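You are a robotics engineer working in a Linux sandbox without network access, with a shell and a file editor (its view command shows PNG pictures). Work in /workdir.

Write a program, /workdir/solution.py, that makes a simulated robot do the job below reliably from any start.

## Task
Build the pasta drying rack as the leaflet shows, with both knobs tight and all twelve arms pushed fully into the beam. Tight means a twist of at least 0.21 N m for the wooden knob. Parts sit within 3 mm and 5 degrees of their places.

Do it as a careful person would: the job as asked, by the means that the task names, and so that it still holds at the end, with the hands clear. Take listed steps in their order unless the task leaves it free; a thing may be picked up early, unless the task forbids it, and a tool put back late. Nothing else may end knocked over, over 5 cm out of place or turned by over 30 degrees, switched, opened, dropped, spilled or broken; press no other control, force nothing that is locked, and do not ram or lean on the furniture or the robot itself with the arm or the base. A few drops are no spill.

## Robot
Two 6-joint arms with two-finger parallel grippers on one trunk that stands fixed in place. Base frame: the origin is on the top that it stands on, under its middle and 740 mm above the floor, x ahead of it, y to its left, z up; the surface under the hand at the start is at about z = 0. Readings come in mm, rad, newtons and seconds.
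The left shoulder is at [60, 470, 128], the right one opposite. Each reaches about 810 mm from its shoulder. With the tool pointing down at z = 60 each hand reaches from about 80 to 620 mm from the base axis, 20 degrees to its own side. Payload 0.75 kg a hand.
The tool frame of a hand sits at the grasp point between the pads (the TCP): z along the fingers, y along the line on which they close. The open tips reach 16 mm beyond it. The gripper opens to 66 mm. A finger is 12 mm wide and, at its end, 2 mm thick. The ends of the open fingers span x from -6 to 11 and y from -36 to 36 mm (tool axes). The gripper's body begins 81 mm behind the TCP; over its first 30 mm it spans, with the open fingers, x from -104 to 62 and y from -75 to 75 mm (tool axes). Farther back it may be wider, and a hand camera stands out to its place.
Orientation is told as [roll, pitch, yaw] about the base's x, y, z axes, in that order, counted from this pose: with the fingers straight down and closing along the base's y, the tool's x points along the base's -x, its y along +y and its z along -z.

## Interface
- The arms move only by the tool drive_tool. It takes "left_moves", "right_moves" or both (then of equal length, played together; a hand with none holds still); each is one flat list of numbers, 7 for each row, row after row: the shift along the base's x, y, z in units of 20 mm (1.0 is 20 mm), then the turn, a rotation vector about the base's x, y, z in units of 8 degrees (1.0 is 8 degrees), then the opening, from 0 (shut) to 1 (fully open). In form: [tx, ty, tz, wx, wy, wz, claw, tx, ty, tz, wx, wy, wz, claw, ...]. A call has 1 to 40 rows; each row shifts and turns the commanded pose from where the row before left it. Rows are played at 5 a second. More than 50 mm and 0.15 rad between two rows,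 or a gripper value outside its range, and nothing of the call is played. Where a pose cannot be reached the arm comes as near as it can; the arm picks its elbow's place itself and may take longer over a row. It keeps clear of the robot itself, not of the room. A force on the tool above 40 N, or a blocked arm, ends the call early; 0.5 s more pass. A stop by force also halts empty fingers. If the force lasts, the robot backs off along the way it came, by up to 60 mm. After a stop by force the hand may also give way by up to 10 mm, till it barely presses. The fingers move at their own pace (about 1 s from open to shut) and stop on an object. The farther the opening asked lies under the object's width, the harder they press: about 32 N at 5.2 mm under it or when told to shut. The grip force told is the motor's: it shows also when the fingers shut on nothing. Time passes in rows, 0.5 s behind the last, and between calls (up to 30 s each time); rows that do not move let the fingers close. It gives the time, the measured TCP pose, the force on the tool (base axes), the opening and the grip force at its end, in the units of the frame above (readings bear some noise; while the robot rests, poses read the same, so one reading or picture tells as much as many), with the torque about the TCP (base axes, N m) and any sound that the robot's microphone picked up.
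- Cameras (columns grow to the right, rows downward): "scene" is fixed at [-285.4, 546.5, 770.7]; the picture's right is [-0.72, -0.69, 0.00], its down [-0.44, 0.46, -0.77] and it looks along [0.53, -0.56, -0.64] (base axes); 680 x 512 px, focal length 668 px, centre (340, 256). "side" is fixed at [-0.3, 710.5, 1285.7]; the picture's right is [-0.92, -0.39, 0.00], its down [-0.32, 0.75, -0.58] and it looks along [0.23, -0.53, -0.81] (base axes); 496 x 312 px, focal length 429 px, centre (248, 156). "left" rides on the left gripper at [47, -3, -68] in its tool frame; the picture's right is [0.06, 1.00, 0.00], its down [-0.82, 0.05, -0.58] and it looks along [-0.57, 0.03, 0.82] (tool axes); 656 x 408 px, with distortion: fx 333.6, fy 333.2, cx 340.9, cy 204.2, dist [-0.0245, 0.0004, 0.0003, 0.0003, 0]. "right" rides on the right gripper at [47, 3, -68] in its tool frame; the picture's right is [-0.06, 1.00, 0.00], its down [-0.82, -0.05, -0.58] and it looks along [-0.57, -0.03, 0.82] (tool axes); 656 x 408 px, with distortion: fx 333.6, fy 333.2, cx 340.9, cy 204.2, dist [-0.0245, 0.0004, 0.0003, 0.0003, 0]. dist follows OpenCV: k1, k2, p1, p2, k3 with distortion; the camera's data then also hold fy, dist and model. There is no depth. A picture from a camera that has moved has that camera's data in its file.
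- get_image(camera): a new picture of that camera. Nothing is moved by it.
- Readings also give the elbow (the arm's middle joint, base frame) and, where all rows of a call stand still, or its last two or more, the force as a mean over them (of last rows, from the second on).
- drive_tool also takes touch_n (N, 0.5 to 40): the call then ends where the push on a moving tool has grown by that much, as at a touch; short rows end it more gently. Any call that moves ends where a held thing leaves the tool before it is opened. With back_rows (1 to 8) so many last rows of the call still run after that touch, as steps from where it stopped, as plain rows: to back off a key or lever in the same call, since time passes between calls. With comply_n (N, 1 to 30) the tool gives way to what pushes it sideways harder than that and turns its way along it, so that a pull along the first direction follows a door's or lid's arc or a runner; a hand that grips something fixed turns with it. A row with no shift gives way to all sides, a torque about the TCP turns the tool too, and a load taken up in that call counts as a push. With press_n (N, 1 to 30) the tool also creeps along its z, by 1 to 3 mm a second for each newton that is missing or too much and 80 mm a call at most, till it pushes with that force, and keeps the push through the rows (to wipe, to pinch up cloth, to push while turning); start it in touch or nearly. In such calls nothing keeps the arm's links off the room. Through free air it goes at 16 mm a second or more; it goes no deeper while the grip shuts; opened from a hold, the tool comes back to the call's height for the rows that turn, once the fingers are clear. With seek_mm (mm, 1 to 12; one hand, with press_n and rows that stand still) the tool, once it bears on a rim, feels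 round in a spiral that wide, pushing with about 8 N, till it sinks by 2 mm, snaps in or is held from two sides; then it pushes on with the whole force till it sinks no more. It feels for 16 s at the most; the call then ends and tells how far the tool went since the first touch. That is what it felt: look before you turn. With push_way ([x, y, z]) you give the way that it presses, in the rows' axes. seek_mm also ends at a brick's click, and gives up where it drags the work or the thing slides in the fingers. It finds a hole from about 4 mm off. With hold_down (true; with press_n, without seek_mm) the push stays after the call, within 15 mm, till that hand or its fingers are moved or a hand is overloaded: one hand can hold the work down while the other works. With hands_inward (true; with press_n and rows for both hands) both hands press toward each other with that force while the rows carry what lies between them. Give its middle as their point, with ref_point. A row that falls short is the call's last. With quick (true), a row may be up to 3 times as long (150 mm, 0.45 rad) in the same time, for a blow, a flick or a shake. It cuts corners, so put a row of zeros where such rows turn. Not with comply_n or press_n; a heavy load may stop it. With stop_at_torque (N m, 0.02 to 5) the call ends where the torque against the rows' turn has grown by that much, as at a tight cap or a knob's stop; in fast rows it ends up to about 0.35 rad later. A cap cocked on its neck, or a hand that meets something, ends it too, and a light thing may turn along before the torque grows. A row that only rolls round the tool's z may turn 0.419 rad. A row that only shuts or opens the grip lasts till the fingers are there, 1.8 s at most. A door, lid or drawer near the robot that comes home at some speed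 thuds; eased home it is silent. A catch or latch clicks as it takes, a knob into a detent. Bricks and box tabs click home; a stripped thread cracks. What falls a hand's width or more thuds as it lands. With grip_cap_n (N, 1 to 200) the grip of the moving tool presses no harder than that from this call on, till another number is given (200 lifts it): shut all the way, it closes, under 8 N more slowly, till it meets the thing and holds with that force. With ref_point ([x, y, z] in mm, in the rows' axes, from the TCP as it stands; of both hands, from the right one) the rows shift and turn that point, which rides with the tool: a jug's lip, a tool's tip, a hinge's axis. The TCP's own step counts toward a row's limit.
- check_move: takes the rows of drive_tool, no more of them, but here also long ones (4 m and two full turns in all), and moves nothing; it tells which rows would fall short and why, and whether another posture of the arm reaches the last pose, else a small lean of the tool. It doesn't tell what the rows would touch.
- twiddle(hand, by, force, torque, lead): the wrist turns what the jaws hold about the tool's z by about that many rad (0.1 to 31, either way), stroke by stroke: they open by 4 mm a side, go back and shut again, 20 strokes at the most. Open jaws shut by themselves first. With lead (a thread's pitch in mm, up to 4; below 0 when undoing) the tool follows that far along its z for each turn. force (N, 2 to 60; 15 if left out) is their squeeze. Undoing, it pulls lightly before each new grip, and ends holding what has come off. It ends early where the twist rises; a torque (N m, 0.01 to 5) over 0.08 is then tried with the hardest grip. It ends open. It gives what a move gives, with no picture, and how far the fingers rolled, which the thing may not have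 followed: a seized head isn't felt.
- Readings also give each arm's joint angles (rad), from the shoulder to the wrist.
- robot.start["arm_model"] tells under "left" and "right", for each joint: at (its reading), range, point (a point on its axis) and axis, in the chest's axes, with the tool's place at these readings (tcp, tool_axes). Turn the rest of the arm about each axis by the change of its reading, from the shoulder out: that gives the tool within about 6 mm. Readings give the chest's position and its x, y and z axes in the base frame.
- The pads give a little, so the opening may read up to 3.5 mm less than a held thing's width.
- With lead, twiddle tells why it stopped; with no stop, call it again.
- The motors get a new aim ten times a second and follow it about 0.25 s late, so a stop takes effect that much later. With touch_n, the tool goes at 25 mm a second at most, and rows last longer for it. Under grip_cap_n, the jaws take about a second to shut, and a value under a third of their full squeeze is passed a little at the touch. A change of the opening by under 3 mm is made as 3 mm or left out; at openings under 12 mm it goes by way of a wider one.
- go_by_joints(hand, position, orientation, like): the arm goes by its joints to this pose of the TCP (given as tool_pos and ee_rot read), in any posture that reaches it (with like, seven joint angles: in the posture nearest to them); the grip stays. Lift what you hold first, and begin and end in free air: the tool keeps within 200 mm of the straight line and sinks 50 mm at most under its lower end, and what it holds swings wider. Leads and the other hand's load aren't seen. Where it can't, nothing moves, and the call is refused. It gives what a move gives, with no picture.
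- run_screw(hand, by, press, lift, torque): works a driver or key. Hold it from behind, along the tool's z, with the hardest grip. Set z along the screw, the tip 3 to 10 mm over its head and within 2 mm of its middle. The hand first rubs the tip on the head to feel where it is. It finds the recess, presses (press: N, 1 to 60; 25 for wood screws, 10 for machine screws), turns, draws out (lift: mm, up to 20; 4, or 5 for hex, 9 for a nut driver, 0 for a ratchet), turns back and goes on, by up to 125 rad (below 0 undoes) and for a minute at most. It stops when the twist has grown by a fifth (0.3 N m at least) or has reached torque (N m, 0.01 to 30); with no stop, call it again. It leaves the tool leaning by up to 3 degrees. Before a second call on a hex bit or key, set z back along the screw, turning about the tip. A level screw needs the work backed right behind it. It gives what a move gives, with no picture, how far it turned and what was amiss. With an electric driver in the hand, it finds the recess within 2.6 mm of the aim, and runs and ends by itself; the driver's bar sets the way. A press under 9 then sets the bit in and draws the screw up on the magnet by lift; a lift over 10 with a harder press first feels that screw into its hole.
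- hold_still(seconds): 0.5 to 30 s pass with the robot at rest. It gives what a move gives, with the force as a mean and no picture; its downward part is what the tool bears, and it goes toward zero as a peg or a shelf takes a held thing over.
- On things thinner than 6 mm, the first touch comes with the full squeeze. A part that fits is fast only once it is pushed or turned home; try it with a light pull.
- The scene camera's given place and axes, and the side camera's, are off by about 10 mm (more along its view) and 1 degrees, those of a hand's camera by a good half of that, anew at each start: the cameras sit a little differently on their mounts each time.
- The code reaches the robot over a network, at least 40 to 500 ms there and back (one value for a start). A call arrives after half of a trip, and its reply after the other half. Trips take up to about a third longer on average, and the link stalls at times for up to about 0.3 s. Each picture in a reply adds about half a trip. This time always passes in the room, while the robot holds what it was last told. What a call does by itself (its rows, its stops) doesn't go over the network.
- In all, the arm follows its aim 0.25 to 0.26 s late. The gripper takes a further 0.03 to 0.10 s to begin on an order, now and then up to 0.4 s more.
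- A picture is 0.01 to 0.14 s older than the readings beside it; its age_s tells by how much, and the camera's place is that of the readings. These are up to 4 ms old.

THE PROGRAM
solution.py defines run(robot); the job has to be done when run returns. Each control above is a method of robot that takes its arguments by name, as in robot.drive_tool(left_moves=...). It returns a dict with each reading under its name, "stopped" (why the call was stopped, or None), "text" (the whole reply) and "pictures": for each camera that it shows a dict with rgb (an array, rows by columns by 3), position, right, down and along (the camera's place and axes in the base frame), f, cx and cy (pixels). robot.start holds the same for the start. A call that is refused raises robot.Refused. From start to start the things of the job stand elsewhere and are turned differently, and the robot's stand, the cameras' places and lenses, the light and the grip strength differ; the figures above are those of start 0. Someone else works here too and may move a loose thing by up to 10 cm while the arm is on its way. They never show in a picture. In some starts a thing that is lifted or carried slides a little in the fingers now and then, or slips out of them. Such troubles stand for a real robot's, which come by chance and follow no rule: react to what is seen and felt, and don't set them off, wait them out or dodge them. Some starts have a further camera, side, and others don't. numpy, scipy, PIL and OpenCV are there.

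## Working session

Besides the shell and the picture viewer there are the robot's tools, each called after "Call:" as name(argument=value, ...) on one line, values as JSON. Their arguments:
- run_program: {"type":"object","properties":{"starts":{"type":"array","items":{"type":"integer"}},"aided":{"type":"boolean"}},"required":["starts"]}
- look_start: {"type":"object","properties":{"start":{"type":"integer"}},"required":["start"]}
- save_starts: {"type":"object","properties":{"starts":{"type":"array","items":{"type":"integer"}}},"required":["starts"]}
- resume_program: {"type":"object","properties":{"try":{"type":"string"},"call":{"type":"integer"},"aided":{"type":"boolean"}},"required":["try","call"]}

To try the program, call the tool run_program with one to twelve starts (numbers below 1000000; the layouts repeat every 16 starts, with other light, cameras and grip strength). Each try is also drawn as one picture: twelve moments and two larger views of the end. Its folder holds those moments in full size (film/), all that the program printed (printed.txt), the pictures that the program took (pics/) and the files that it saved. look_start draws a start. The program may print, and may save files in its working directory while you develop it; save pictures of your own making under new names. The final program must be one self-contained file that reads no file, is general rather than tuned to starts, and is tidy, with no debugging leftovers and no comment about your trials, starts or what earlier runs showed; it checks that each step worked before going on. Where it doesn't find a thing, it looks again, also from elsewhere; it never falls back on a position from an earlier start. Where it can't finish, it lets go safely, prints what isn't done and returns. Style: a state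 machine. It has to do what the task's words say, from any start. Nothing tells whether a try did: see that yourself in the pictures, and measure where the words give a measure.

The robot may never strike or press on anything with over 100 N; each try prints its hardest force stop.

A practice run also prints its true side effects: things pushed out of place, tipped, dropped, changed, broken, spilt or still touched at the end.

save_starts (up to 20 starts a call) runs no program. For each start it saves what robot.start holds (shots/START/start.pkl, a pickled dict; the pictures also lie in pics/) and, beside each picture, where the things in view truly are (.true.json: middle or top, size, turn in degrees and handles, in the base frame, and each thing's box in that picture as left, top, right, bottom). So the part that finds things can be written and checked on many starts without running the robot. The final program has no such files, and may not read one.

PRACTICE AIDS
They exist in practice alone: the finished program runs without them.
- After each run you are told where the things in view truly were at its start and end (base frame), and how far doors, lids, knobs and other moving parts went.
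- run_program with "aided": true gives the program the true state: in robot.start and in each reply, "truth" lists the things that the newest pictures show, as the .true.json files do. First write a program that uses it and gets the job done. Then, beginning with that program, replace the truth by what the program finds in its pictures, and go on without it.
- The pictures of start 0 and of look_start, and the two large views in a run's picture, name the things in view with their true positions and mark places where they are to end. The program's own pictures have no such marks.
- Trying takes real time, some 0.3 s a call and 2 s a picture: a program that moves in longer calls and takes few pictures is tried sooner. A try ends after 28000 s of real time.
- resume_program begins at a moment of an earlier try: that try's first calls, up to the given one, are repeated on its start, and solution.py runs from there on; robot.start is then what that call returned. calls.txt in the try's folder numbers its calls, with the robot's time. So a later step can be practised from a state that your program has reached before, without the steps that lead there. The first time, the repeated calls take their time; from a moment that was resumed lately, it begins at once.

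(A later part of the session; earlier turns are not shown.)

```bash
cd /workdir; grep -c . tmp/lay1.txt; grep FAIL tmp/lay1.txt | head -30; tail -3 tmp/lay1.txt; pgrep -af t75; wc -l src/*; cat dev/build.py
```

```text
14
14 FAIL aside 1 26s {"('choose', 4, 'no hand can take the beam', <load.Plan object at 0x7ff7152e81a0>)": 8}
17 ok aside 2 31s {}
19 ok aside 1 26s {}
18 ok aside 4 37s {}
   101 src/a_geometry.py
   147 src/b_shapes.py
   265 src/c_match.py
    72 src/d_arm.py
   118 src/e_belief.py
   175 src/f_hand.py
   188 src/g_room.py
   347 src/h_sight.py
     1 src/head.txt
   134 src/i_motion.py
   395 src/j_plan.py
   370 src/k_skills.py
   281 src/l_job.py
  2594 total
"""build.py final | build.py MAIN.py [checkpoint]"""
import sys, glob, re, base64
def source(dev):
    text = '\n\n'.join(open(f).read() for f in sorted(glob.glob('/workdir/src/[a-z]_*.py')))
    lines = [l for l in text.split('\n') if not (l.endswith('# dev') and (not dev or l.startswith('from ')))]
    imports = sorted({l for l in lines if re.match(r'(import|from) ', l)}, key=lambda l: (l.startswith('from'), l))
    body = re.sub(r'\n{4,}', '\n\n\n', '\n'.join(l for l in lines if l not in imports)).strip('\n')
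    return open('/workdir/src/head.txt').read() + '\n'.join(imports) + '\n\n\n' + body + '\n'
if __name__ == '__main__':
    if sys.argv[1] == 'final': text = source(False)
    else:
        text = source(True) + open('/workdir/dev/harness.py').read() + open(sys.argv[1]).read()
        if len(sys.argv) > 2:
            text += '\nRESUME_AT = %d\nRESUME = %r\n' % (int(re.findall(r'c(\d+)\.pkl', sys.argv[2])[0]), base64.b85encode(open(sys.argv[2], 'rb').read()))
        else: text += '\nRESUME_AT = 0\nRESUME = None\n'
    compile(text, 'solution.py', 'exec')
    open('/workdir/solution.py', 'w').write(text); print(len(text.split('\n')), 'lines')
```

```bash
cd /workdir; cat src/head.txt; cat src/i_motion.py
```

```text
"""Builds the pasta drying rack."""
from h_sight import *  # dev


# ---------------------------------------------------------------- moving and looking

BEST_RAY = unit([0, -0.2, 1])   # where in its picture a hand camera sees past the fingers best
TOUCH = 27.0                    # N, more than the joints' friction ever shows


def frame(z, y):
    """The orientation with this z axis and a y axis near the given one."""
    z = unit(z)
    x = unit(np.cross(y, z))
    return np.array([x, np.cross(z, x), z]).T


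class Body:
    """The robot's controls, kept in step with what is known of the room."""

    def __init__(self, robot):
        self.robot, self.room = robot, Room(robot.start)
        self.belief = self.room.belief

    def call(self, control, **arguments):
        try:
            reply = getattr(self.robot, control)(**arguments)
        except self.robot.Refused as refusal:
            raise Trouble(f'{control} was refused: {refusal}')
        for hand in self.room.hands:
            hand.read(reply)
        return reply

    def drive(self, rows):
        """Plays the rows of one hand, or equally many of both."""
        for first in range(0, max(map(len, rows.values())), 40):
            reply = self.call('drive_tool', **{f'{hand.name}_moves': sum(rows[hand][first:first + 40], []) for hand in rows})
            if reply['stopped'] or 'out of reach' in reply['text']:
                for hand in rows:
                    hand.forget_aim()
                raise Trouble(reply['stopped'] or 'a move fell short')

    def steer(self, aims, speed):
        """Leads one hand, or both in step, through their aims."""
        least = max(len(hand.rows(aims[hand], speed, 3)) for hand in aims) if len(aims) > 1 else 0
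        self.drive({hand: hand.rows(aims[hand], speed, least) for hand in aims})

    def move(self, hand, path, speed=1.0, force=None, point=(0, 0, 0)):
        before = hand.q
        self.steer({hand: hand.aims(path, force, point)}, speed)
        if force is None:
            note('  residual', hand.name, (hand.aim - hand.q - sag(hand.q) - hand.way * play(hand.q)) / DEG, hand.way, hand.q)  # dev
            hand.learn_aim(before)

    def ease(self, *hands, force=(0, 0, 0)):
        self.steer({hand: hand.easing(force) for hand in hands}, 0.25)

    def go(self, hand, goal):
        """Takes the arm to a posture, round all obstacles."""
        path = self.room.route(hand, goal)
        if not path:
            raise Trouble(f'no free way for the {hand.name} arm')
        self.move(hand, path)

    def glide(self, hand, T, speed=0.4):
        """Takes the tool straight to a pose."""
        path = hand.line(hand.tool.world, T)
        if np.abs(np.diff(np.vstack([hand.q, path]), axis=0)).max() > 1:
            raise Trouble(f'the {hand.name} wrist cannot follow')
        self.move(hand, path[1:], speed)

    def press(self, hand, T, force=(0, 0, 0), point=(0, 0, 0), speed=0.12):
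        """Steers the tool to a pose while it may be in touch with something, to bear on that with the force."""
        self.move(hand, hand.line(hand.pose_at(hand.course), T)[1:], speed, force, point)

    def settle(self, hand, T, tolerance=1.0, point=(0, 0, 0), tries=5):
        """Corrects the tool's pose till a point that rides with it is within the tolerance. Gives what is left."""
        miss = np.zeros(6)
        for left in range(tries, -1, -1):
            before, miss = miss, between(hand.tool.world @ shift(*point), T @ shift(*point))
            error = max(norm(miss[:3]), 60 * norm(miss[3:]))
            note('settle', hand, miss, T)  # dev
            if error < tolerance or not left or norm(hand.force) > TOUCH:
                return error
            overshot = miss[:3] @ before[:3] < -0.4 * before[:3] @ before[:3]
            self.move(hand, [(hand.q + hand.posture(T)) / 2 if overshot else hand.posture(T)], 0.3)

    def roll(self, hand, angle, pace=0.4):
        """Turns the wrist alone."""
        count = int(abs(angle) / pace) + 1
        turn = fk(hand.aim)[:3, 2] * angle / count
        hand.aim, hand.course = (q + angle * np.eye(6)[5] for q in (hand.aim, hand.course))
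        self.drive({hand: [hand.row(turn=turn)] * count})

    def grip(self, hand, opening):
        hand.opening = opening
        self.drive({hand: [hand.row()]})

    def photograph(self, name):
        return Sight(self.room, name, self.robot.get_image(camera=name)['pictures'][name])

    def face(self, hand, point, distance, **options):
        """Points the hand's camera at a point, if it can."""
        postures = self.vantages(hand, point, distance, **options)
        for _ in range(3):
            if len(postures):
                path = self.room.route(hand, postures[0])
                if path:
                    self.move(hand, path)
                    return True
                postures = postures[travel(postures, postures[0]) > 300]
        return False

    def vantages(self, hand, point, distance, way=-EZ, unlike=None, beside=(), marks=()):
        """Free postures, the best first, from which the camera sees the point and the marks, looking about along `way`.

        The wrist is turned `unlike` it is in that posture, and the other arm has room for the postures `beside`."""
        rng = np.random.default_rng(1)
        ways = np.array([unit(way + rng.normal(0, scatter, 3)) for scatter in np.linspace(0, 0.6, 900)])
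        ranges = distance * (1 + 0.7 * rng.uniform(size=len(ways)) ** 3)
        mount = inv(hand.camera.T @ pose(frame(BEST_RAY, EY)))
        q = hand.posture(np.array([pose(frame(d, rng.normal(size=3)), point - r * d) for d, r in zip(ways, ranges)]) @ mount)
        able = leeway(q) > 0.05
        q, ways, ranges = q[able], ways[able], ranges[able]
        cost = travel(q, hand.q) / 2500 + 1.5 * norm(ways - unit(way), axis=1) ** 2 + ranges / distance
        if unlike is not None:
            cost += np.maximum(0, 1.2 - np.abs(q - unlike)[:, 5])
        cameras = hand.pose_at(q) @ hand.camera.T
        for mark in marks:
            x, y, z = np.einsum('nij,ni->jn', cameras[:, :3, :3], mark - cameras[:, :3, 3])
            cost += 0.8 * ((np.abs(y) > 0.54 * z) | (np.abs(x) > 0.28 * z) & (y > -0.28 * z))   # cut off, or behind a finger
        solids = self.room.obstacles([hand.load]).arm(self.room.other(hand), beside)
        cost += 1.5 * (solids.distance(point - np.linspace(40, ranges, 30).T[..., None] * ways[:, None], 8.0) < 0)
        good = solids.distance(*hand.balls(q, OPEN)) > MARGIN + 10
        return q[good][np.argsort(cost[good])]
```

```bash
cd /workdir; cat src/k_skills.py
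```

```text
from j_plan import *  # dev


# ---------------------------------------------------------------- taking, laying down and fitting parts

PLAY = {'foot': spread(0.25, 0.2), 'post': spread(0.2, 0.6), 'beam': spread((2, 2, 0.3), 0.6), 'knob': spread(0.5, 1),
        'arm': spread(0.3, (0.3, 0.4, 1.8))}   # of a part in its seat, at the face that has entered
SWAY = about(shift(z=-BEAM_Z), spread((0.4, 0.3, 0.6), (0.9, 0.15, 0.6)))   # of the beam, from one touch to the next
TIGHT = 0.21    # N m
STROKE = 2.7    # rad that the wrist turns to either side
FREE_RUN = 37   # rad that a knob surely turns before it meets the beam


class Skills(Body):
    """What the hands can do with a part."""

    misses = 0   # how often in a row a part was not where the fingers sought it

    def rest(self, hand):
        if travel(hand.q, hand.home) > 80:
            self.go(hand, hand.home)

    def look(self, hand, doubted=None):
        """Takes in all that the hand's camera shows. A held part may have slid, and the doubted one may have moved.

        Gives for each part whether it is there, or None where the picture can't tell."""
        room, sight = self.room, self.photograph(hand.name)
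        loads = [each.load for each in room.hands if each.load is not None]
        root = room.base if doubted is not None and doubted.seat else doubted
        near = [part for part in room.parts if part not in loads + [doubted] and norm(part.place - hand.camera.place) < 330]
        riding = [part for part in near if root is room.base and (part is root or part.parent is not None)]
        found = sight.follow_all([part for part in near if part not in riding])
        if doubted is not None:
            found[doubted] = sight.follow(doubted, (root, flat(root.world, 5, 3) + propped(root.world) * (root.kind in BACKS)))
        found.update(sight.follow_all(riding))
        for load in loads:
            slip = turned(spread((5, 0.2, 3), (0.3, 5, 0.3)), load.T[:3, :3])
            found[load] = sight.follow(load, (load, slip)) and (load.fit.proven(0.76) or load.fit.proven(0.5, 0.4))
        return found

    def confirm(self, hand, part):
        """Makes sure of a part before the fingers. Less proof will do for one that was just looked for anew.

        From so near, a part that has moved along its length is easily mistaken."""
        needed = np.multiply((0.78, 0.4) if part.kind in ('arm', 'knob') else (0.66, 0.22), 0.85 ** self.misses)
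        before, seen = part.world, self.look(hand, part)[part]
        if not (seen and part.fit.proven(*needed) and abs(between(before, part.world)[0]) < 9 * (1 + self.misses)):
            self.lose(part, f'the {part.kind} is not where it was')

    def lose(self, part, why):
        self.misses += 1
        if part.seat is None:
            self.room.forget(part)
        raise Trouble(why)

    def clasp(self, hand, part, grasp):
        """Closes the fingers on a part."""
        near = grasp @ shift(z=-30)
        self.room.shunned.append(part.world @ grasp)
        hand.opening, hand.width = OPEN, 26 if part.kind == 'beam' and abs(grasp[2, 1]) > 0.7 else WIDTHS[part.kind]
        self.go(hand, hand.posture(part.world @ grasp @ shift(z=-STANDOFF)))
        self.confirm(hand, part)
        hand.opening = jaws(hand.width)
        self.glide(hand, part.world @ near)
        self.settle(hand, part.world @ near, 3.0)
        self.confirm(hand, part)
        self.glide(hand, part.world @ grasp @ shift(z=-2), 0.25)
        self.confirm(hand, part)
        if self.settle(hand, part.world @ grasp, 1.5) > 4:
            self.lose(part, f'something keeps the fingers from the {part.kind}')
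        self.squeeze(hand, part)
        self.room.shunned.pop()
        self.misses = 0

    def holds(self, hand):
        return -5 < hand.gap - hand.width < 3

    def squeeze(self, hand, part):
        self.grip(hand, 0)
        if not self.holds(hand):
            raise Trouble(f'the fingers did not close on the {part.kind}')

    def draw_back(self, hand):
        """Takes the fingers off whatever they are near."""
        if self.room.obstacles(fixtures=False).distance(*hand.balls(hand.q[None], hand.gap)) < 12:
            self.grip(hand, min(hand.gap + 14, OPEN) if hand.opening == 0 else hand.opening)
            self.glide(hand, hand.tool.world @ shift(z=-45), 0.25)

    def hold(self, plan):
        """Closes the fingers on a part, which then rides with them."""
        hand, part = plan.hand, plan.part
        self.clasp(hand, part, plan.cant @ plan.grasp)
        hand.origin = part.world @ plan.cant
        T = inv(plan.grasp @ step(between(hand.origin @ plan.grasp, hand.tool.world) * [1, 0, 1, 0, 1, 0]))
        self.belief.reset(part, T, turned(spread((1, 0.3, 1), (0.5, 1, 0.5)), T[:3, :3]), hand.tool)
        hand.load = part

    def take(self, plan):
        self.rest(self.room.other(plan.hand))
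        self.hold(plan)
        self.glide(plan.hand, shift(z=60) @ plan.hand.tool.world)

    def drag(self, plan):
        """Slides the rack over the table by one of its posts, till its base is at the plan's goal."""
        hand, post, base = plan.hand, plan.part, self.room.base
        self.clasp(hand, post, plan.grasp)
        held = inv(base.world) @ hand.tool.world
        for _ in range(30):
            miss = between(base.world, plan.goal) * [1, 1, 0, 0, 0, 1]
            length = np.hypot(norm(miss[:2]), 110 * miss[5])
            note('  drag', six(miss), six(between(base.world @ held, hand.tool.world)))  # dev
            if length < 7:
                break
            hand.course = hand.q
            self.press(hand, base.world @ step(miss * min(1, 20 / length)) @ held, 3 * base.world[:3, :3] @ miss[:3] / length,
                       speed=0.25)
            moved = between(base.world @ shift(*held[:3, 3]), hand.tool.world @ pose(held[:3, :3].T)) * [1, 1, 0, 0, 0, 1]
            base.T = base.T @ shift(*held[:3, 3]) @ step(moved) @ shift(*-held[:3, 3])
            self.belief.loosen(base, flat(base.T, 2, 2))
            self.look(hand, base)
        self.ease(hand)
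        self.grip(hand, OPEN)
        self.glide(hand, hand.tool.world @ shift(z=-STANDOFF))
        self.belief.loosen(base, flat(base.T, 2, 2))
        self.look(hand, base)

    def lay_down(self, hand, spot):
        part = hand.load
        self.go(hand, hand.posture(shift(z=55) @ spot @ inv(part.T)))
        self.look(hand)
        self.glide(hand, shift(z=10) @ spot @ inv(part.T))
        self.settle(hand, shift(z=1) @ spot @ inv(part.T), 2.0, tries=3)
        self.grip(hand, jaws(hand.width))
        off = between(shift(*spot[:3, 3]), part.world @ pose(spot[:3, :3].T)) * [1, 1, 0, 0, 0, 1]
        T = shift(*spot[:3, 3]) @ step(off) @ pose(spot[:3, :3])
        self.belief.reset(part, T, flat(T, 2, 1.5) + FIT_NOISE)
        hand.load = None
        self.glide(hand, hand.tool.world @ shift(z=-STANDOFF))
        self.look(hand, part)

    def unsettle(self):
        """The rack has been touched: it may have slid a little, and what stands on its base may have swayed."""
        base, light = self.room.base, not any(post.seat for post in self.room.all('post'))
        self.belief.loosen(base, flat(base.T, 1.8, 0.5) if light else flat(base.T, 0.7, 0.3))
        wobbly = [post for post in self.room.all('post') if post.parent is base]
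        for post in wobbly:
            self.belief.loosen(post, about(shift(-100), spread(0.05, 0.5)))
        for beam in self.room.all('beam'):
            if beam.parent is base:
                self.belief.loosen(beam, spread((1.5, 1.5, 0.1), (0.3, 0.1, 0.8)) if wobbly else SWAY)
                self.belief.tether(beam, beam.seat.T, 15 * SWAY + spread(4, 1))
            for arm in self.room.all('arm'):
                if arm.parent is beam:
                    self.belief.loosen(arm, about(shift(-66), spread((0.2, 0.01, 0.01), (0.01, 0.05, 0.7))))

    def clamp(self):
        """With both knobs tight, the posts and the beam sway as one."""
        beam, = self.room.all('beam')
        for post in self.room.all('post'):
            self.belief.reset(post, inv(beam.seat.T) @ post.seat.T, about(shift(100), spread((0.1, 0.4, 0.4), (1.5, 0.2, 0.2))), beam)

    def watch(self, entry, strictly=False):
        """Makes sure that the load is still held and that the rack is where it was. Strictly, no camera may doubt the load."""
        views = [self.look(hand, entry.holder) for hand in entry.eyes[::-1]]
        note('  seen', six(entry.offset()))  # dev
        for part in (entry.part, entry.holder):
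            seen = [view.get(part) for view in views]
            if False in seen and (True not in seen or strictly and part is entry.part):
                raise Trouble(f'the {part.kind} is not where it should be')
        if not self.holds(entry.hand):
            raise Trouble(f'the {entry.part.kind} has slipped from the fingers')

    def bear(self, entry, place, tilt=(0, 0, 0), force=(0, 0, 0), speed=0.12):
        self.press(entry.hand, entry.tool(place, tilt), entry.push(force), entry.point, speed)
        note('  bear', np.round(place, 1), tilt, force, six(entry.offset()))  # dev

    def face_sidelong(self, hand, point, distance, swerve=0.0, **options):
        way = rz(swerve) @ unit((point - hand.stand.place) * [1, 1, 0]) - 0.5 * EZ
        hand.opening = OPEN
        return self.face(hand, point, distance, way=way, **options)

    def call_helper(self, entry):
        """Brings the other hand to where it sees a seat from the side."""
        hand, helper = entry.hand, self.room.other(entry.hand)
        postures = [hand.posture(entry.tool(*each[:2])) for each in entry.steps]
        point, distance = (entry.mouth[:3, 3] + 20 * EZ, 230) if entry.part.kind == 'arm' else (entry.mouth[:3, 3], 160)
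        if self.face_sidelong(helper, point, distance, beside=postures):
            entry.eyes.append(helper)
        self.watch(entry, strictly=entry.part.kind in DARK_KINDS)

    def enter(self, entry, vigour):
        """Leads the held part into the mouth of its seat, with so many times the usual push to the side.

        Backs out and gives False if it doesn't go in."""
        hand, (place, tilt, _) = entry.hand, entry.steps[0]
        self.glide(hand, entry.tool(place, tilt), 0.3)
        self.watch(entry)
        self.settle(hand, entry.tool(place, tilt), 1.5, entry.point, tries=2)
        entry.untouched = entry.mouth
        for to, lean, force in entry.steps[1:]:
            self.bear(entry, to, lean, np.multiply(force, (vigour, vigour, 1)))
            height = entry.offset()[2]
            if height > to[2] + 9 or (height < -4.5 and not lean[1]):
                break
        self.unsettle()
        self.watch(entry)
        offset = entry.offset()
        note('ENTER', entry.part.kind, six(offset))  # dev
        slide = {'arm': self.slide_in, 'post': self.slide_home, 'beam': self.slide_home}.get(entry.part.kind)
        entered = entry.sunk() > (1.5 if slide else 2.1) and norm(offset[:2]) < 9 and norm(offset[3:5]) < (7 if slide else 4) * DEG
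        if entered and (slide is None or slide(entry)):
            return True
        self.bear(entry, (*entry.offset()[:2], place[2] + 3 + entry.yielded), speed=0.12)
        self.unsettle()
        self.watch(entry)
        return False

    def slide_home(self, entry):
        """Pushes the held part on into its seat, harder where it sticks. Gives whether it is deep enough to be let go."""
        force, offset = 1.0, entry.offset()
        keep = 0.4 if entry.part.kind == 'beam' else 1   # the beam has made the posts lean
        while force <= 5:
            self.bear(entry, (*keep * offset[:2], max(offset[2] - 4, -entry.depth - 1)), force=(0, 0, -force), speed=0.15)
            before, offset = offset, entry.offset()
            if offset[2] < -entry.depth - 4 or norm(keep * offset[:2]) > 5:
                break
            if before[2] - offset[2] < 1.5:
                force += 4
        self.unsettle()
        self.watch(entry)
        note('SHORT', entry.offset()[2] + entry.depth)  # dev
        return entry.sunk() > (14 if entry.part.kind == 'post' else 5)

    def slide_in(self, entry):
        """Slides a held arm on to the bottom of its hole, and gives whether it is deep enough to be let go.

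        Where it binds the rack tips away. Then it is jiggled, and held low so that it draws the rack back."""
        depth, bound = entry.sunk(), False
        for _ in range(10):
            tipped = max(entry.yielded - 3, 0)
            x, z = min(0.6 * tipped, 4), tipped - np.clip(entry.depth + 2, depth + 2, depth + 5)
            way = [(x - 1.5, 0, z), (x, 1.5, z), (x + 1.5, 0, z), (x, -1.5, z)] * int(bound) + [(x, 0, z)]
            self.move(entry.hand, [entry.hand.posture(entry.tool(place)) for place in way], 0.12, entry.push(-EZ), entry.point)
            self.unsettle()
            self.watch(entry)
            gain, depth = entry.sunk() - depth, entry.sunk()
            note('  slide', bound, 'yielded %.1f depth %.1f' % (-between(entry.untouched, entry.mouth)[2], depth))  # dev
            if not 1 < depth < entry.depth + 8:
                return False
            if gain < 1 and depth > entry.depth - (4 if bound else 2):
                break
            bound = gain < 2.5
        return depth > entry.depth / 2

    def screw(self, hand, seat, free):
        """Turns a gripped knob down its stud, stroke by stroke, till it is tight. It runs free for `free` rad."""
        borne = []
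        for _ in range(14):
            self.ease(hand, force=-3 * EZ)
            quick = min(free, STROKE - hand.q[5])
            if quick > 0:
                self.roll(hand, quick)
                free -= quick
            borne.append(self.tighten(hand))
            note('TWIST', np.array(borne))  # dev
            if max(borne) > TIGHT * (1.3 if np.sum(np.array(borne) > 0.8 * TIGHT) < 3 else 1.03):
                seat.tight = True
                return
            self.ease(hand, force=-EZ)
            self.grip(hand, WIDTHS['knob'] + 16)
            self.belief.reset(seat.part, seat.T @ shift(z=free / 5), spread((0.7, 0.7, 3), 1), self.room.all('beam')[0])
            hand.load = None
            self.glide(hand, shift(z=8) @ hand.tool.world, 0.2)
            self.roll(hand, -STROKE - hand.q[5])
            self.regrip(hand, seat)
        raise Trouble('the knob does not get tight')

    def regrip(self, hand, seat):
        beam, = self.room.all('beam')
        self.unsettle()
        if self.look(hand, beam)[beam] is False:
            raise Trouble('the beam is not where it should be')
        place = *seat.part.place[:2], (beam.world @ seat.T)[2, 3] + 10
        self.settle(hand, pose(frame(-EZ, hand.tool.world[:3, 1]), place), 1.2, tries=3)
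        self.squeeze(hand, seat.part)

    def screw_on(self, hand, seat):
        """Takes up a knob that is only part way down its stud, and tightens it."""
        posture = hand.posture(pose(ry(np.pi), seat.part.place + 36 * EZ))
        posture[5], hand.width, hand.opening = -STROKE, WIDTHS['knob'], WIDTHS['knob'] + 16
        self.go(hand, posture)
        self.regrip(hand, seat)
        self.screw(hand, seat, 0)
        self.let_go(hand, seat)

    def tighten(self, hand):
        """Ends a stroke in small steps, till the knob is well tight or the fingers slip. Gives the greatest twist."""
        most, twist, tries = 0.0, 0.0, 14
        while hand.q[5] < STROKE - 0.1 and most < 1.35 * TIGHT and twist > most - 0.12 and tries:
            snug = twist > 0.55 * TIGHT
            self.roll(hand, 0.035 if snug else 0.22, 0.02 if snug else 0.12)
            twist, tries = hand.twist, tries - snug
            most = max(most, twist)
            note('  twist %.2f %.2f' % (hand.twist, hand.torque[2]))  # dev
        return most

    def let_go(self, hand, seat):
        """Leaves a part to its holder and draws the hand back."""
        self.ease(hand, force=-1.5 * EZ * (seat.kind == 'knob'))
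        self.grip(hand, WIDTHS[seat.kind] + (20 if seat.kind == 'knob' else 14))
        self.expect(seat)
        hand.load = None
        self.glide(hand, hand.tool.world @ shift(z=-24 if seat.kind == 'knob' else -40))

    def expect(self, seat, short=0.0, doubt=0.0):
        """Takes a part to be about so many mm short of the bottom of its seat."""
        way = np.concatenate([seat.T[:3, :3].T @ seat.way, np.zeros(3)])
        covariance = PLAY[seat.kind] + doubt ** 2 * (np.outer(way, way) + spread(0.1, 0.05 if seat.kind == 'arm' else 0.4))
        self.belief.reset(seat.part, shift(*-short * seat.way) @ seat.rest, about(seat.face, covariance),
                          self.room.all(seat.holder)[0])

    def readings(self, seat):
        """By how many mm a part is short of its seat or askew in it, from each of a few views that show it."""
        part, holder, way = seat.part, self.room.all(seat.holder)[0], seat.T[:3, :3].T @ seat.way
        for turn, swerve in enumerate((0, 0.5, -0.5, 0.2)):
            self.expect(seat, turn // 2 * 0.4 * seat.depth, 4)
            if seat.kind == 'arm':
                hand = seat.hand
                self.rest(self.room.other(hand))
                hand.opening = OPEN
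                self.face(hand, apply(part.world, 20 * EX), 190, way=ry(swerve) @ -EZ, marks=apply(part.world, [85 * EX, -75 * EX]))
            else:
                hand = seat.hand if turn % 2 else self.room.other(seat.hand)
                if turn:
                    self.rest(self.room.other(hand))
                self.face_sidelong(hand, (part.world @ seat.face)[:3, 3] + 15 * EZ, 160, swerve)
            self.unsettle()
            found = self.look(hand, holder)
            seen = found.get(part) and found[holder] is not False
            off = between(seat.rest @ seat.face, part.T @ seat.face)
            doubt = np.sqrt(way @ self.belief.predict(holder, part)[1][:3, :3] @ way)
            note('CHECK', part.kind, seen, six(off), 'short %.1f +- %.1f' % (-off[:3] @ way, doubt), seen and 'p%.2f e%.2f' % (part.fit.proof, min(part.fit.ends, default=9)))  # dev
            if seen and part.fit.proven(0.6):
                sure = doubt < 1.2 and part.fit.proven(0.72, 0.5 if seat.kind == 'arm' else 0.24)
                yield max(-off[:3] @ way, 40 * norm(np.cross(way, off[3:]))) if sure else seat.depth

    def poke(self, plan, seat):
        """Pushes a part down to the bottom of its seat."""
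        hand, holder, clear = plan.hand, self.room.all(seat.holder)[0], 22 + STUD * (seat.kind == 'post')

        def tool(above):
            return shift(z=above) @ holder.world @ seat.T @ plan.grasp

        self.go(hand, hand.posture(tool(clear + 20)))
        self.look(hand, holder)
        self.grip(hand, 14)
        self.settle(hand, tool(clear), 1.5, tries=3)
        self.press(hand, tool(0), -12 * EZ, FINGERTIPS, 0.08)
        self.press(hand, tool(22), speed=0.2)
        self.glide(hand, tool(clear + 20))

    def slide_on(self, hand, seat):
        """Takes hold of an arm that is only part way in its hole, and slides it home."""
        plan = Plan(hand, seat.part, seat.grasp, seat.T, 0)
        self.hold(plan)
        entry = Entry(self.room, plan, seat, *ENTRIES['arm'][2])
        self.call_helper(entry)
        entry.untouched = entry.mouth
        self.slide_in(entry)
        self.let_go(hand, seat)
```

```bash
cd /workdir; cat src/l_job.py
```

```text
from k_skills import *  # dev


# ---------------------------------------------------------------- the job

BIG = ('base', 'beam', 'post', 'foot')
SPOTS = ((170, -250, 0), (340, -530, 0), (600, -540, 0), (330, 0, 0), (380, 220, 0), (600, 220, 0), (130, 130, 0))
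PATIENCE = 8   # troubles with one part before the job is given up


class Job(Skills):
    """The state machine. Each state is a method that gives the name of the next one."""

    def __init__(self, robot):
        super().__init__(robot)
        self.planner, self.seats, self.rng = Planner(self.room), seats(), np.random.default_rng(0)
        self.state, self.seat, self.plan, self.entry, self.inspected = 'survey', self.seats[0], None, None, False

    def run(self):
        while self.state is not None:
            note('checkpoint', self)  # dev
            note('STATE', self.state, self.seat.kind, self.seats.index(self.seat))  # dev
            try:
                self.state = getattr(self, self.state)()
            except Trouble as trouble:
                note('TROUBLE', trouble)  # dev
                self.seat.troubles.append(str(trouble))
                self.state = 'recover' if len(self.seat.troubles) < PATIENCE else 'finish'

    # -- helpers

    def view(self, hand, point, distance, **options):
        """Takes in all that shows round a point of the table. Between them, the SPOTS cover all of it."""
        if self.face(hand, np.array(point, float), distance, **options):
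            sight = self.photograph(hand.name)
            sight.follow_fingers(hand)
            seen_once = [part for part in self.room.parts if part.fit is None]
            for part, seen in sight.follow_all(self.room.parts).items():
                mistaken = seen is False or seen and part in seen_once and not part.fit.proven(0.5, 0.15)
                if mistaken and self.state == 'survey':
                    self.room.forget(part)
            sight.discover(COUNTS, tumbled=bool(self.seat.troubles))

    def loose(self, kind=None):
        return [part for part in self.room.parts if part.seat is None and part.kind != 'base' and kind in (None, part.kind)]

    def in_the_way(self, keep_free):
        solids = Solids(keep_free)
        return [part for part in self.loose() for balls in [part.balls(part.world)]
                if solids.distance(balls[:, :3], balls[:, 3]) < 10]

    def detour(self, part):
        self.seat.detours += 1
        if self.seat.detours > 2 * PATIENCE:
            raise Trouble(f'the {part.kind} cannot be put where it should')

    def park(self, part):
        self.detour(part)
        seat = next(seat for seat in self.seats if seat.kind == part.kind and not seat.part)
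        self.plan = min(self.planner.aside(part, rest, seat) for rest in self.planner.rests(part))
        if not self.plan:
            self.room.forget(part)
            raise Trouble(f'no hand can take the {part.kind}')
        return 'set_aside'

    def free(self, hand):
        """Empties a hand without dropping anything, and takes it off what it touches."""
        part = hand.load
        if part is not None:
            self.grip(hand, 0)
        if part is None:
            self.draw_back(hand)
        elif part.seat is not None:
            self.let_go(hand, part.seat)
        elif hand.gap > hand.width - 5:
            holder = self.room.all(self.seat.holder)[0].world
            entering = part.kind == 'arm' and norm(part.place - (holder @ self.seat.T)[:3, 3]) < 50
            self.glide(hand, shift(*(holder[:3, :3] @ self.seat.way * -25 if entering else 35 * EZ)) @ hand.tool.world, 0.2)
            self.lay_down(hand, hand.origin)
            self.room.forget(part)
        else:
            self.room.forget(part)
            hand.load = None
            self.draw_back(hand)

    def find_rack(self, hand):
        """Makes sure of where the rack stands, however it may have been pushed."""
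        base = self.room.base
        for _ in range(4):
            hand.opening = OPEN
            self.face(hand, base.place, 330, way=self.rng.normal((0, -0.6 * hand.side, -1), 0.2))
            sight = self.photograph(hand.name)
            if sight.follow(base, (base, flat(base.T, 8, 4))) or sight.follow(base, (base, flat(base.T, 40, 10))):
                self.unsettle()
                sight.follow_all([part for part in self.room.parts if part is not base])
                return
        raise Trouble('the base of the rack is nowhere to be seen')

    def way_in(self, rank):
        """The easiest way, or a later one, to lead the load into its seat as it now lies in the fingers."""
        entries = self.planner.entries(self.plan, self.seat)
        if not entries:
            raise Trouble(f'the {self.seat.kind} cannot be led in with this grasp')
        return entries[rank % len(entries)]

    def push_home(self):
        plan = self.planner.poking(self.seat)
        if not plan:
            raise Trouble(f'no hand can push the {self.seat.kind} home')
        if plan.hand is not self.seat.hand:
            self.rest(self.seat.hand)
        self.poke(plan, self.seat)

    # -- states

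    def survey(self):
        room, pictures = self.room, self.robot.start['pictures']
        scene = Sight(room, 'scene', pictures['scene'])
        scene.find_leaflet()
        scene.discover(BIG)
        scene.find_walls()
        for hand in room.hands[::-1]:
            Sight(room, hand.name, pictures[hand.name]).follow_fingers(hand)
            hand.opening = 30
            self.view(hand, (330, -80 + 70 * hand.side, 0), 310)
            hand.opening = OPEN
            self.view(hand, (330, -60 + 100 * hand.side, 0), 280, unlike=hand.q)
            for spot in SPOTS:
                if hand.side * spot[1] > 0:
                    self.view(hand, spot, 350)
            self.rest(hand)
        scene.find_walls()
        room.find_trays()
        room.hints[:0] = [(kind, [spot]) for kind in COUNTS for spot in SPOTS]
        note('FOUND', [len(room.all(k)) for k in COUNTS], room.back_wall, room.right_wall)  # dev
        return 'choose'

    def search(self):
        """Looks for a missing part at the next place that promises it."""
        kind, marks = self.room.hints.pop()
        spot = np.mean(marks, 0)
        hand = self.room.hands[int(spot[1] < self.rng.uniform(-150, 50))]
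        self.rest(self.room.other(hand))
        hand.opening = OPEN
        distance = self.rng.uniform(1, 1.5) * (150 if kind == 'knob' and len(marks) > 1 else 260)
        self.view(hand, spot, distance, way=self.rng.normal(-EZ, 0.15), unlike=hand.q, marks=marks)
        return 'choose'

    def choose(self):
        """Decides what to do next for the first seat that isn't done."""
        room = self.room
        if all(seat.done for seat in self.seats):
            return 'finish' if self.inspected else 'inspect'
        self.seat = seat = next(seat for seat in self.seats if not seat.done)
        room.hints = [(kind, spot) for kind, spot in room.hints if room.missing(kind)]
        if room.hints:
            return 'search'
        if seat.part is not None:
            return 'check'
        for kind in ('base', seat.kind):
            if room.missing(kind) and not self.loose(kind):
                room.hints, room.glimpses = [(kind, [spot]) for spot in SPOTS], []
                raise Trouble(f'a part is nowhere to be seen: {kind}')
        if seat.kind == 'foot':
            for part in self.in_the_way([(SHAPES['foot'], room.base.world @ seat.T)]):
                return self.park(part)
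        if (seat.kind == 'beam' or seat.holder == 'beam' and seat.troubles) and not self.planner.rack_is_handy():
            for part in self.in_the_way(each for T in self.planner.course('beam') for each in rack_at(T)):
                return self.park(part)
            return 'shift_rack'
        self.plan = min(self.planner.direct(part, seat) for part in self.loose(seat.kind))
        if not self.plan:
            return self.park(self.rng.choice(self.loose(seat.kind)))
        return 'fetch'

    def shift_rack(self):
        self.detour(self.room.base)
        plan = self.planner.dragging(WORK_PLACE)
        if not plan:
            raise Trouble('no hand can move the rack')
        self.rest(self.room.other(plan.hand))
        self.drag(plan)
        return 'choose'

    def set_aside(self):
        self.take(self.plan)
        self.lay_down(self.plan.hand, self.plan.goal)
        return 'choose'

    def fetch(self):
        self.take(self.plan)
        return 'insert'

    def insert(self):
        seat, plan, first = self.seat, self.plan, self.way_in(0)
        self.go(plan.hand, plan.hand.posture(first.hover))
        self.call_helper(first)
        for attempt in range(4):
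            self.entry = self.way_in(attempt // 2)
            self.entry.eyes = first.eyes
            if self.enter(self.entry, 1 + attempt % 2 * self.rng.uniform(1, 3)):
                seat.part, seat.hand, seat.grasp = plan.part, plan.hand, inv(seat.T) @ plan.goal @ plan.grasp
                seat.mends, plan.part.seat = 0, seat
                return 'fasten'
        raise Trouble(f'the {seat.kind} does not go in')

    def fasten(self):
        entry, seat, self.inspected = self.entry, self.seat, False
        if seat.kind == 'knob':
            self.bear(entry, (*entry.offset()[:2], -4), force=(0, 0, -2))
            self.screw(seat.hand, seat, FREE_RUN)
        self.let_go(seat.hand, seat)
        if seat.kind == 'foot':
            self.push_home()
        return 'check'

    def check(self):
        seat, error, limit = self.seat, None, min(2.0 + 0.3 * self.seat.mends, 2.9)
        for error in self.readings(seat):
            if error < limit:
                break
        if error is None or (error > limit and seat.kind == 'foot' and seat.mends == 3):
            self.room.forget(seat.part)
            seat.part, seat.tight = None, False
            raise Trouble(f'the {seat.kind} is not in its seat')
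        if error > limit or (seat.kind == 'knob' and not seat.tight):
            return 'mend'
        seat.done = True
        self.expect(seat)
        if seat.kind == 'knob' and all(each.done for each in self.seats if each.kind == 'knob'):
            self.clamp()
        return 'choose'

    def mend(self):
        seat, self.inspected = self.seat, False
        seat.mends += 1
        if seat.mends % 4 == 0:
            raise Trouble(f'the {seat.kind} does not go home')
        self.rest(self.room.other(seat.hand))
        if seat.kind == 'knob':
            self.screw_on(seat.hand, seat)
        elif seat.kind == 'arm':
            self.slide_on(seat.hand, seat)
        else:
            self.push_home()
        return 'check'

    def inspect(self):
        """Has every arm checked once more, since work on one may have shaken another."""
        for seat in self.seats:
            seat.done = seat.kind != 'arm'
        self.inspected = True
        return 'choose'

    def recover(self):
        hands = sorted(self.room.hands, key=lambda hand: hand.load is not None)
        for hand in hands:
            self.free(hand)
            self.rest(hand)
        if not self.room.missing('base'):
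            self.find_rack(self.room.hands[1 - len(self.seat.troubles) // 2 % 2])
        return 'choose'

    def finish(self):
        """Leaves the hands empty and clear, and tells what isn't done."""
        for hand in sorted(self.room.hands, key=lambda hand: hand.load is not None) * 2:
            try:
                self.free(hand)
                self.rest(hand)
            except Trouble as trouble:
                print(f'The {hand.name} hand is not clear yet: {trouble}.')
        undone = [seat.kind for seat in self.seats if not seat.done]
        if undone:
            counts = ', '.join(f'{undone.count(kind)} x {kind}' for kind in dict.fromkeys(undone))
            print(f'Given up, since {self.seat.troubles[-1]}. Not fitted: {counts}.')
        else:
            print('The rack is built.')


def run(robot):
    Job(robot).run()
```

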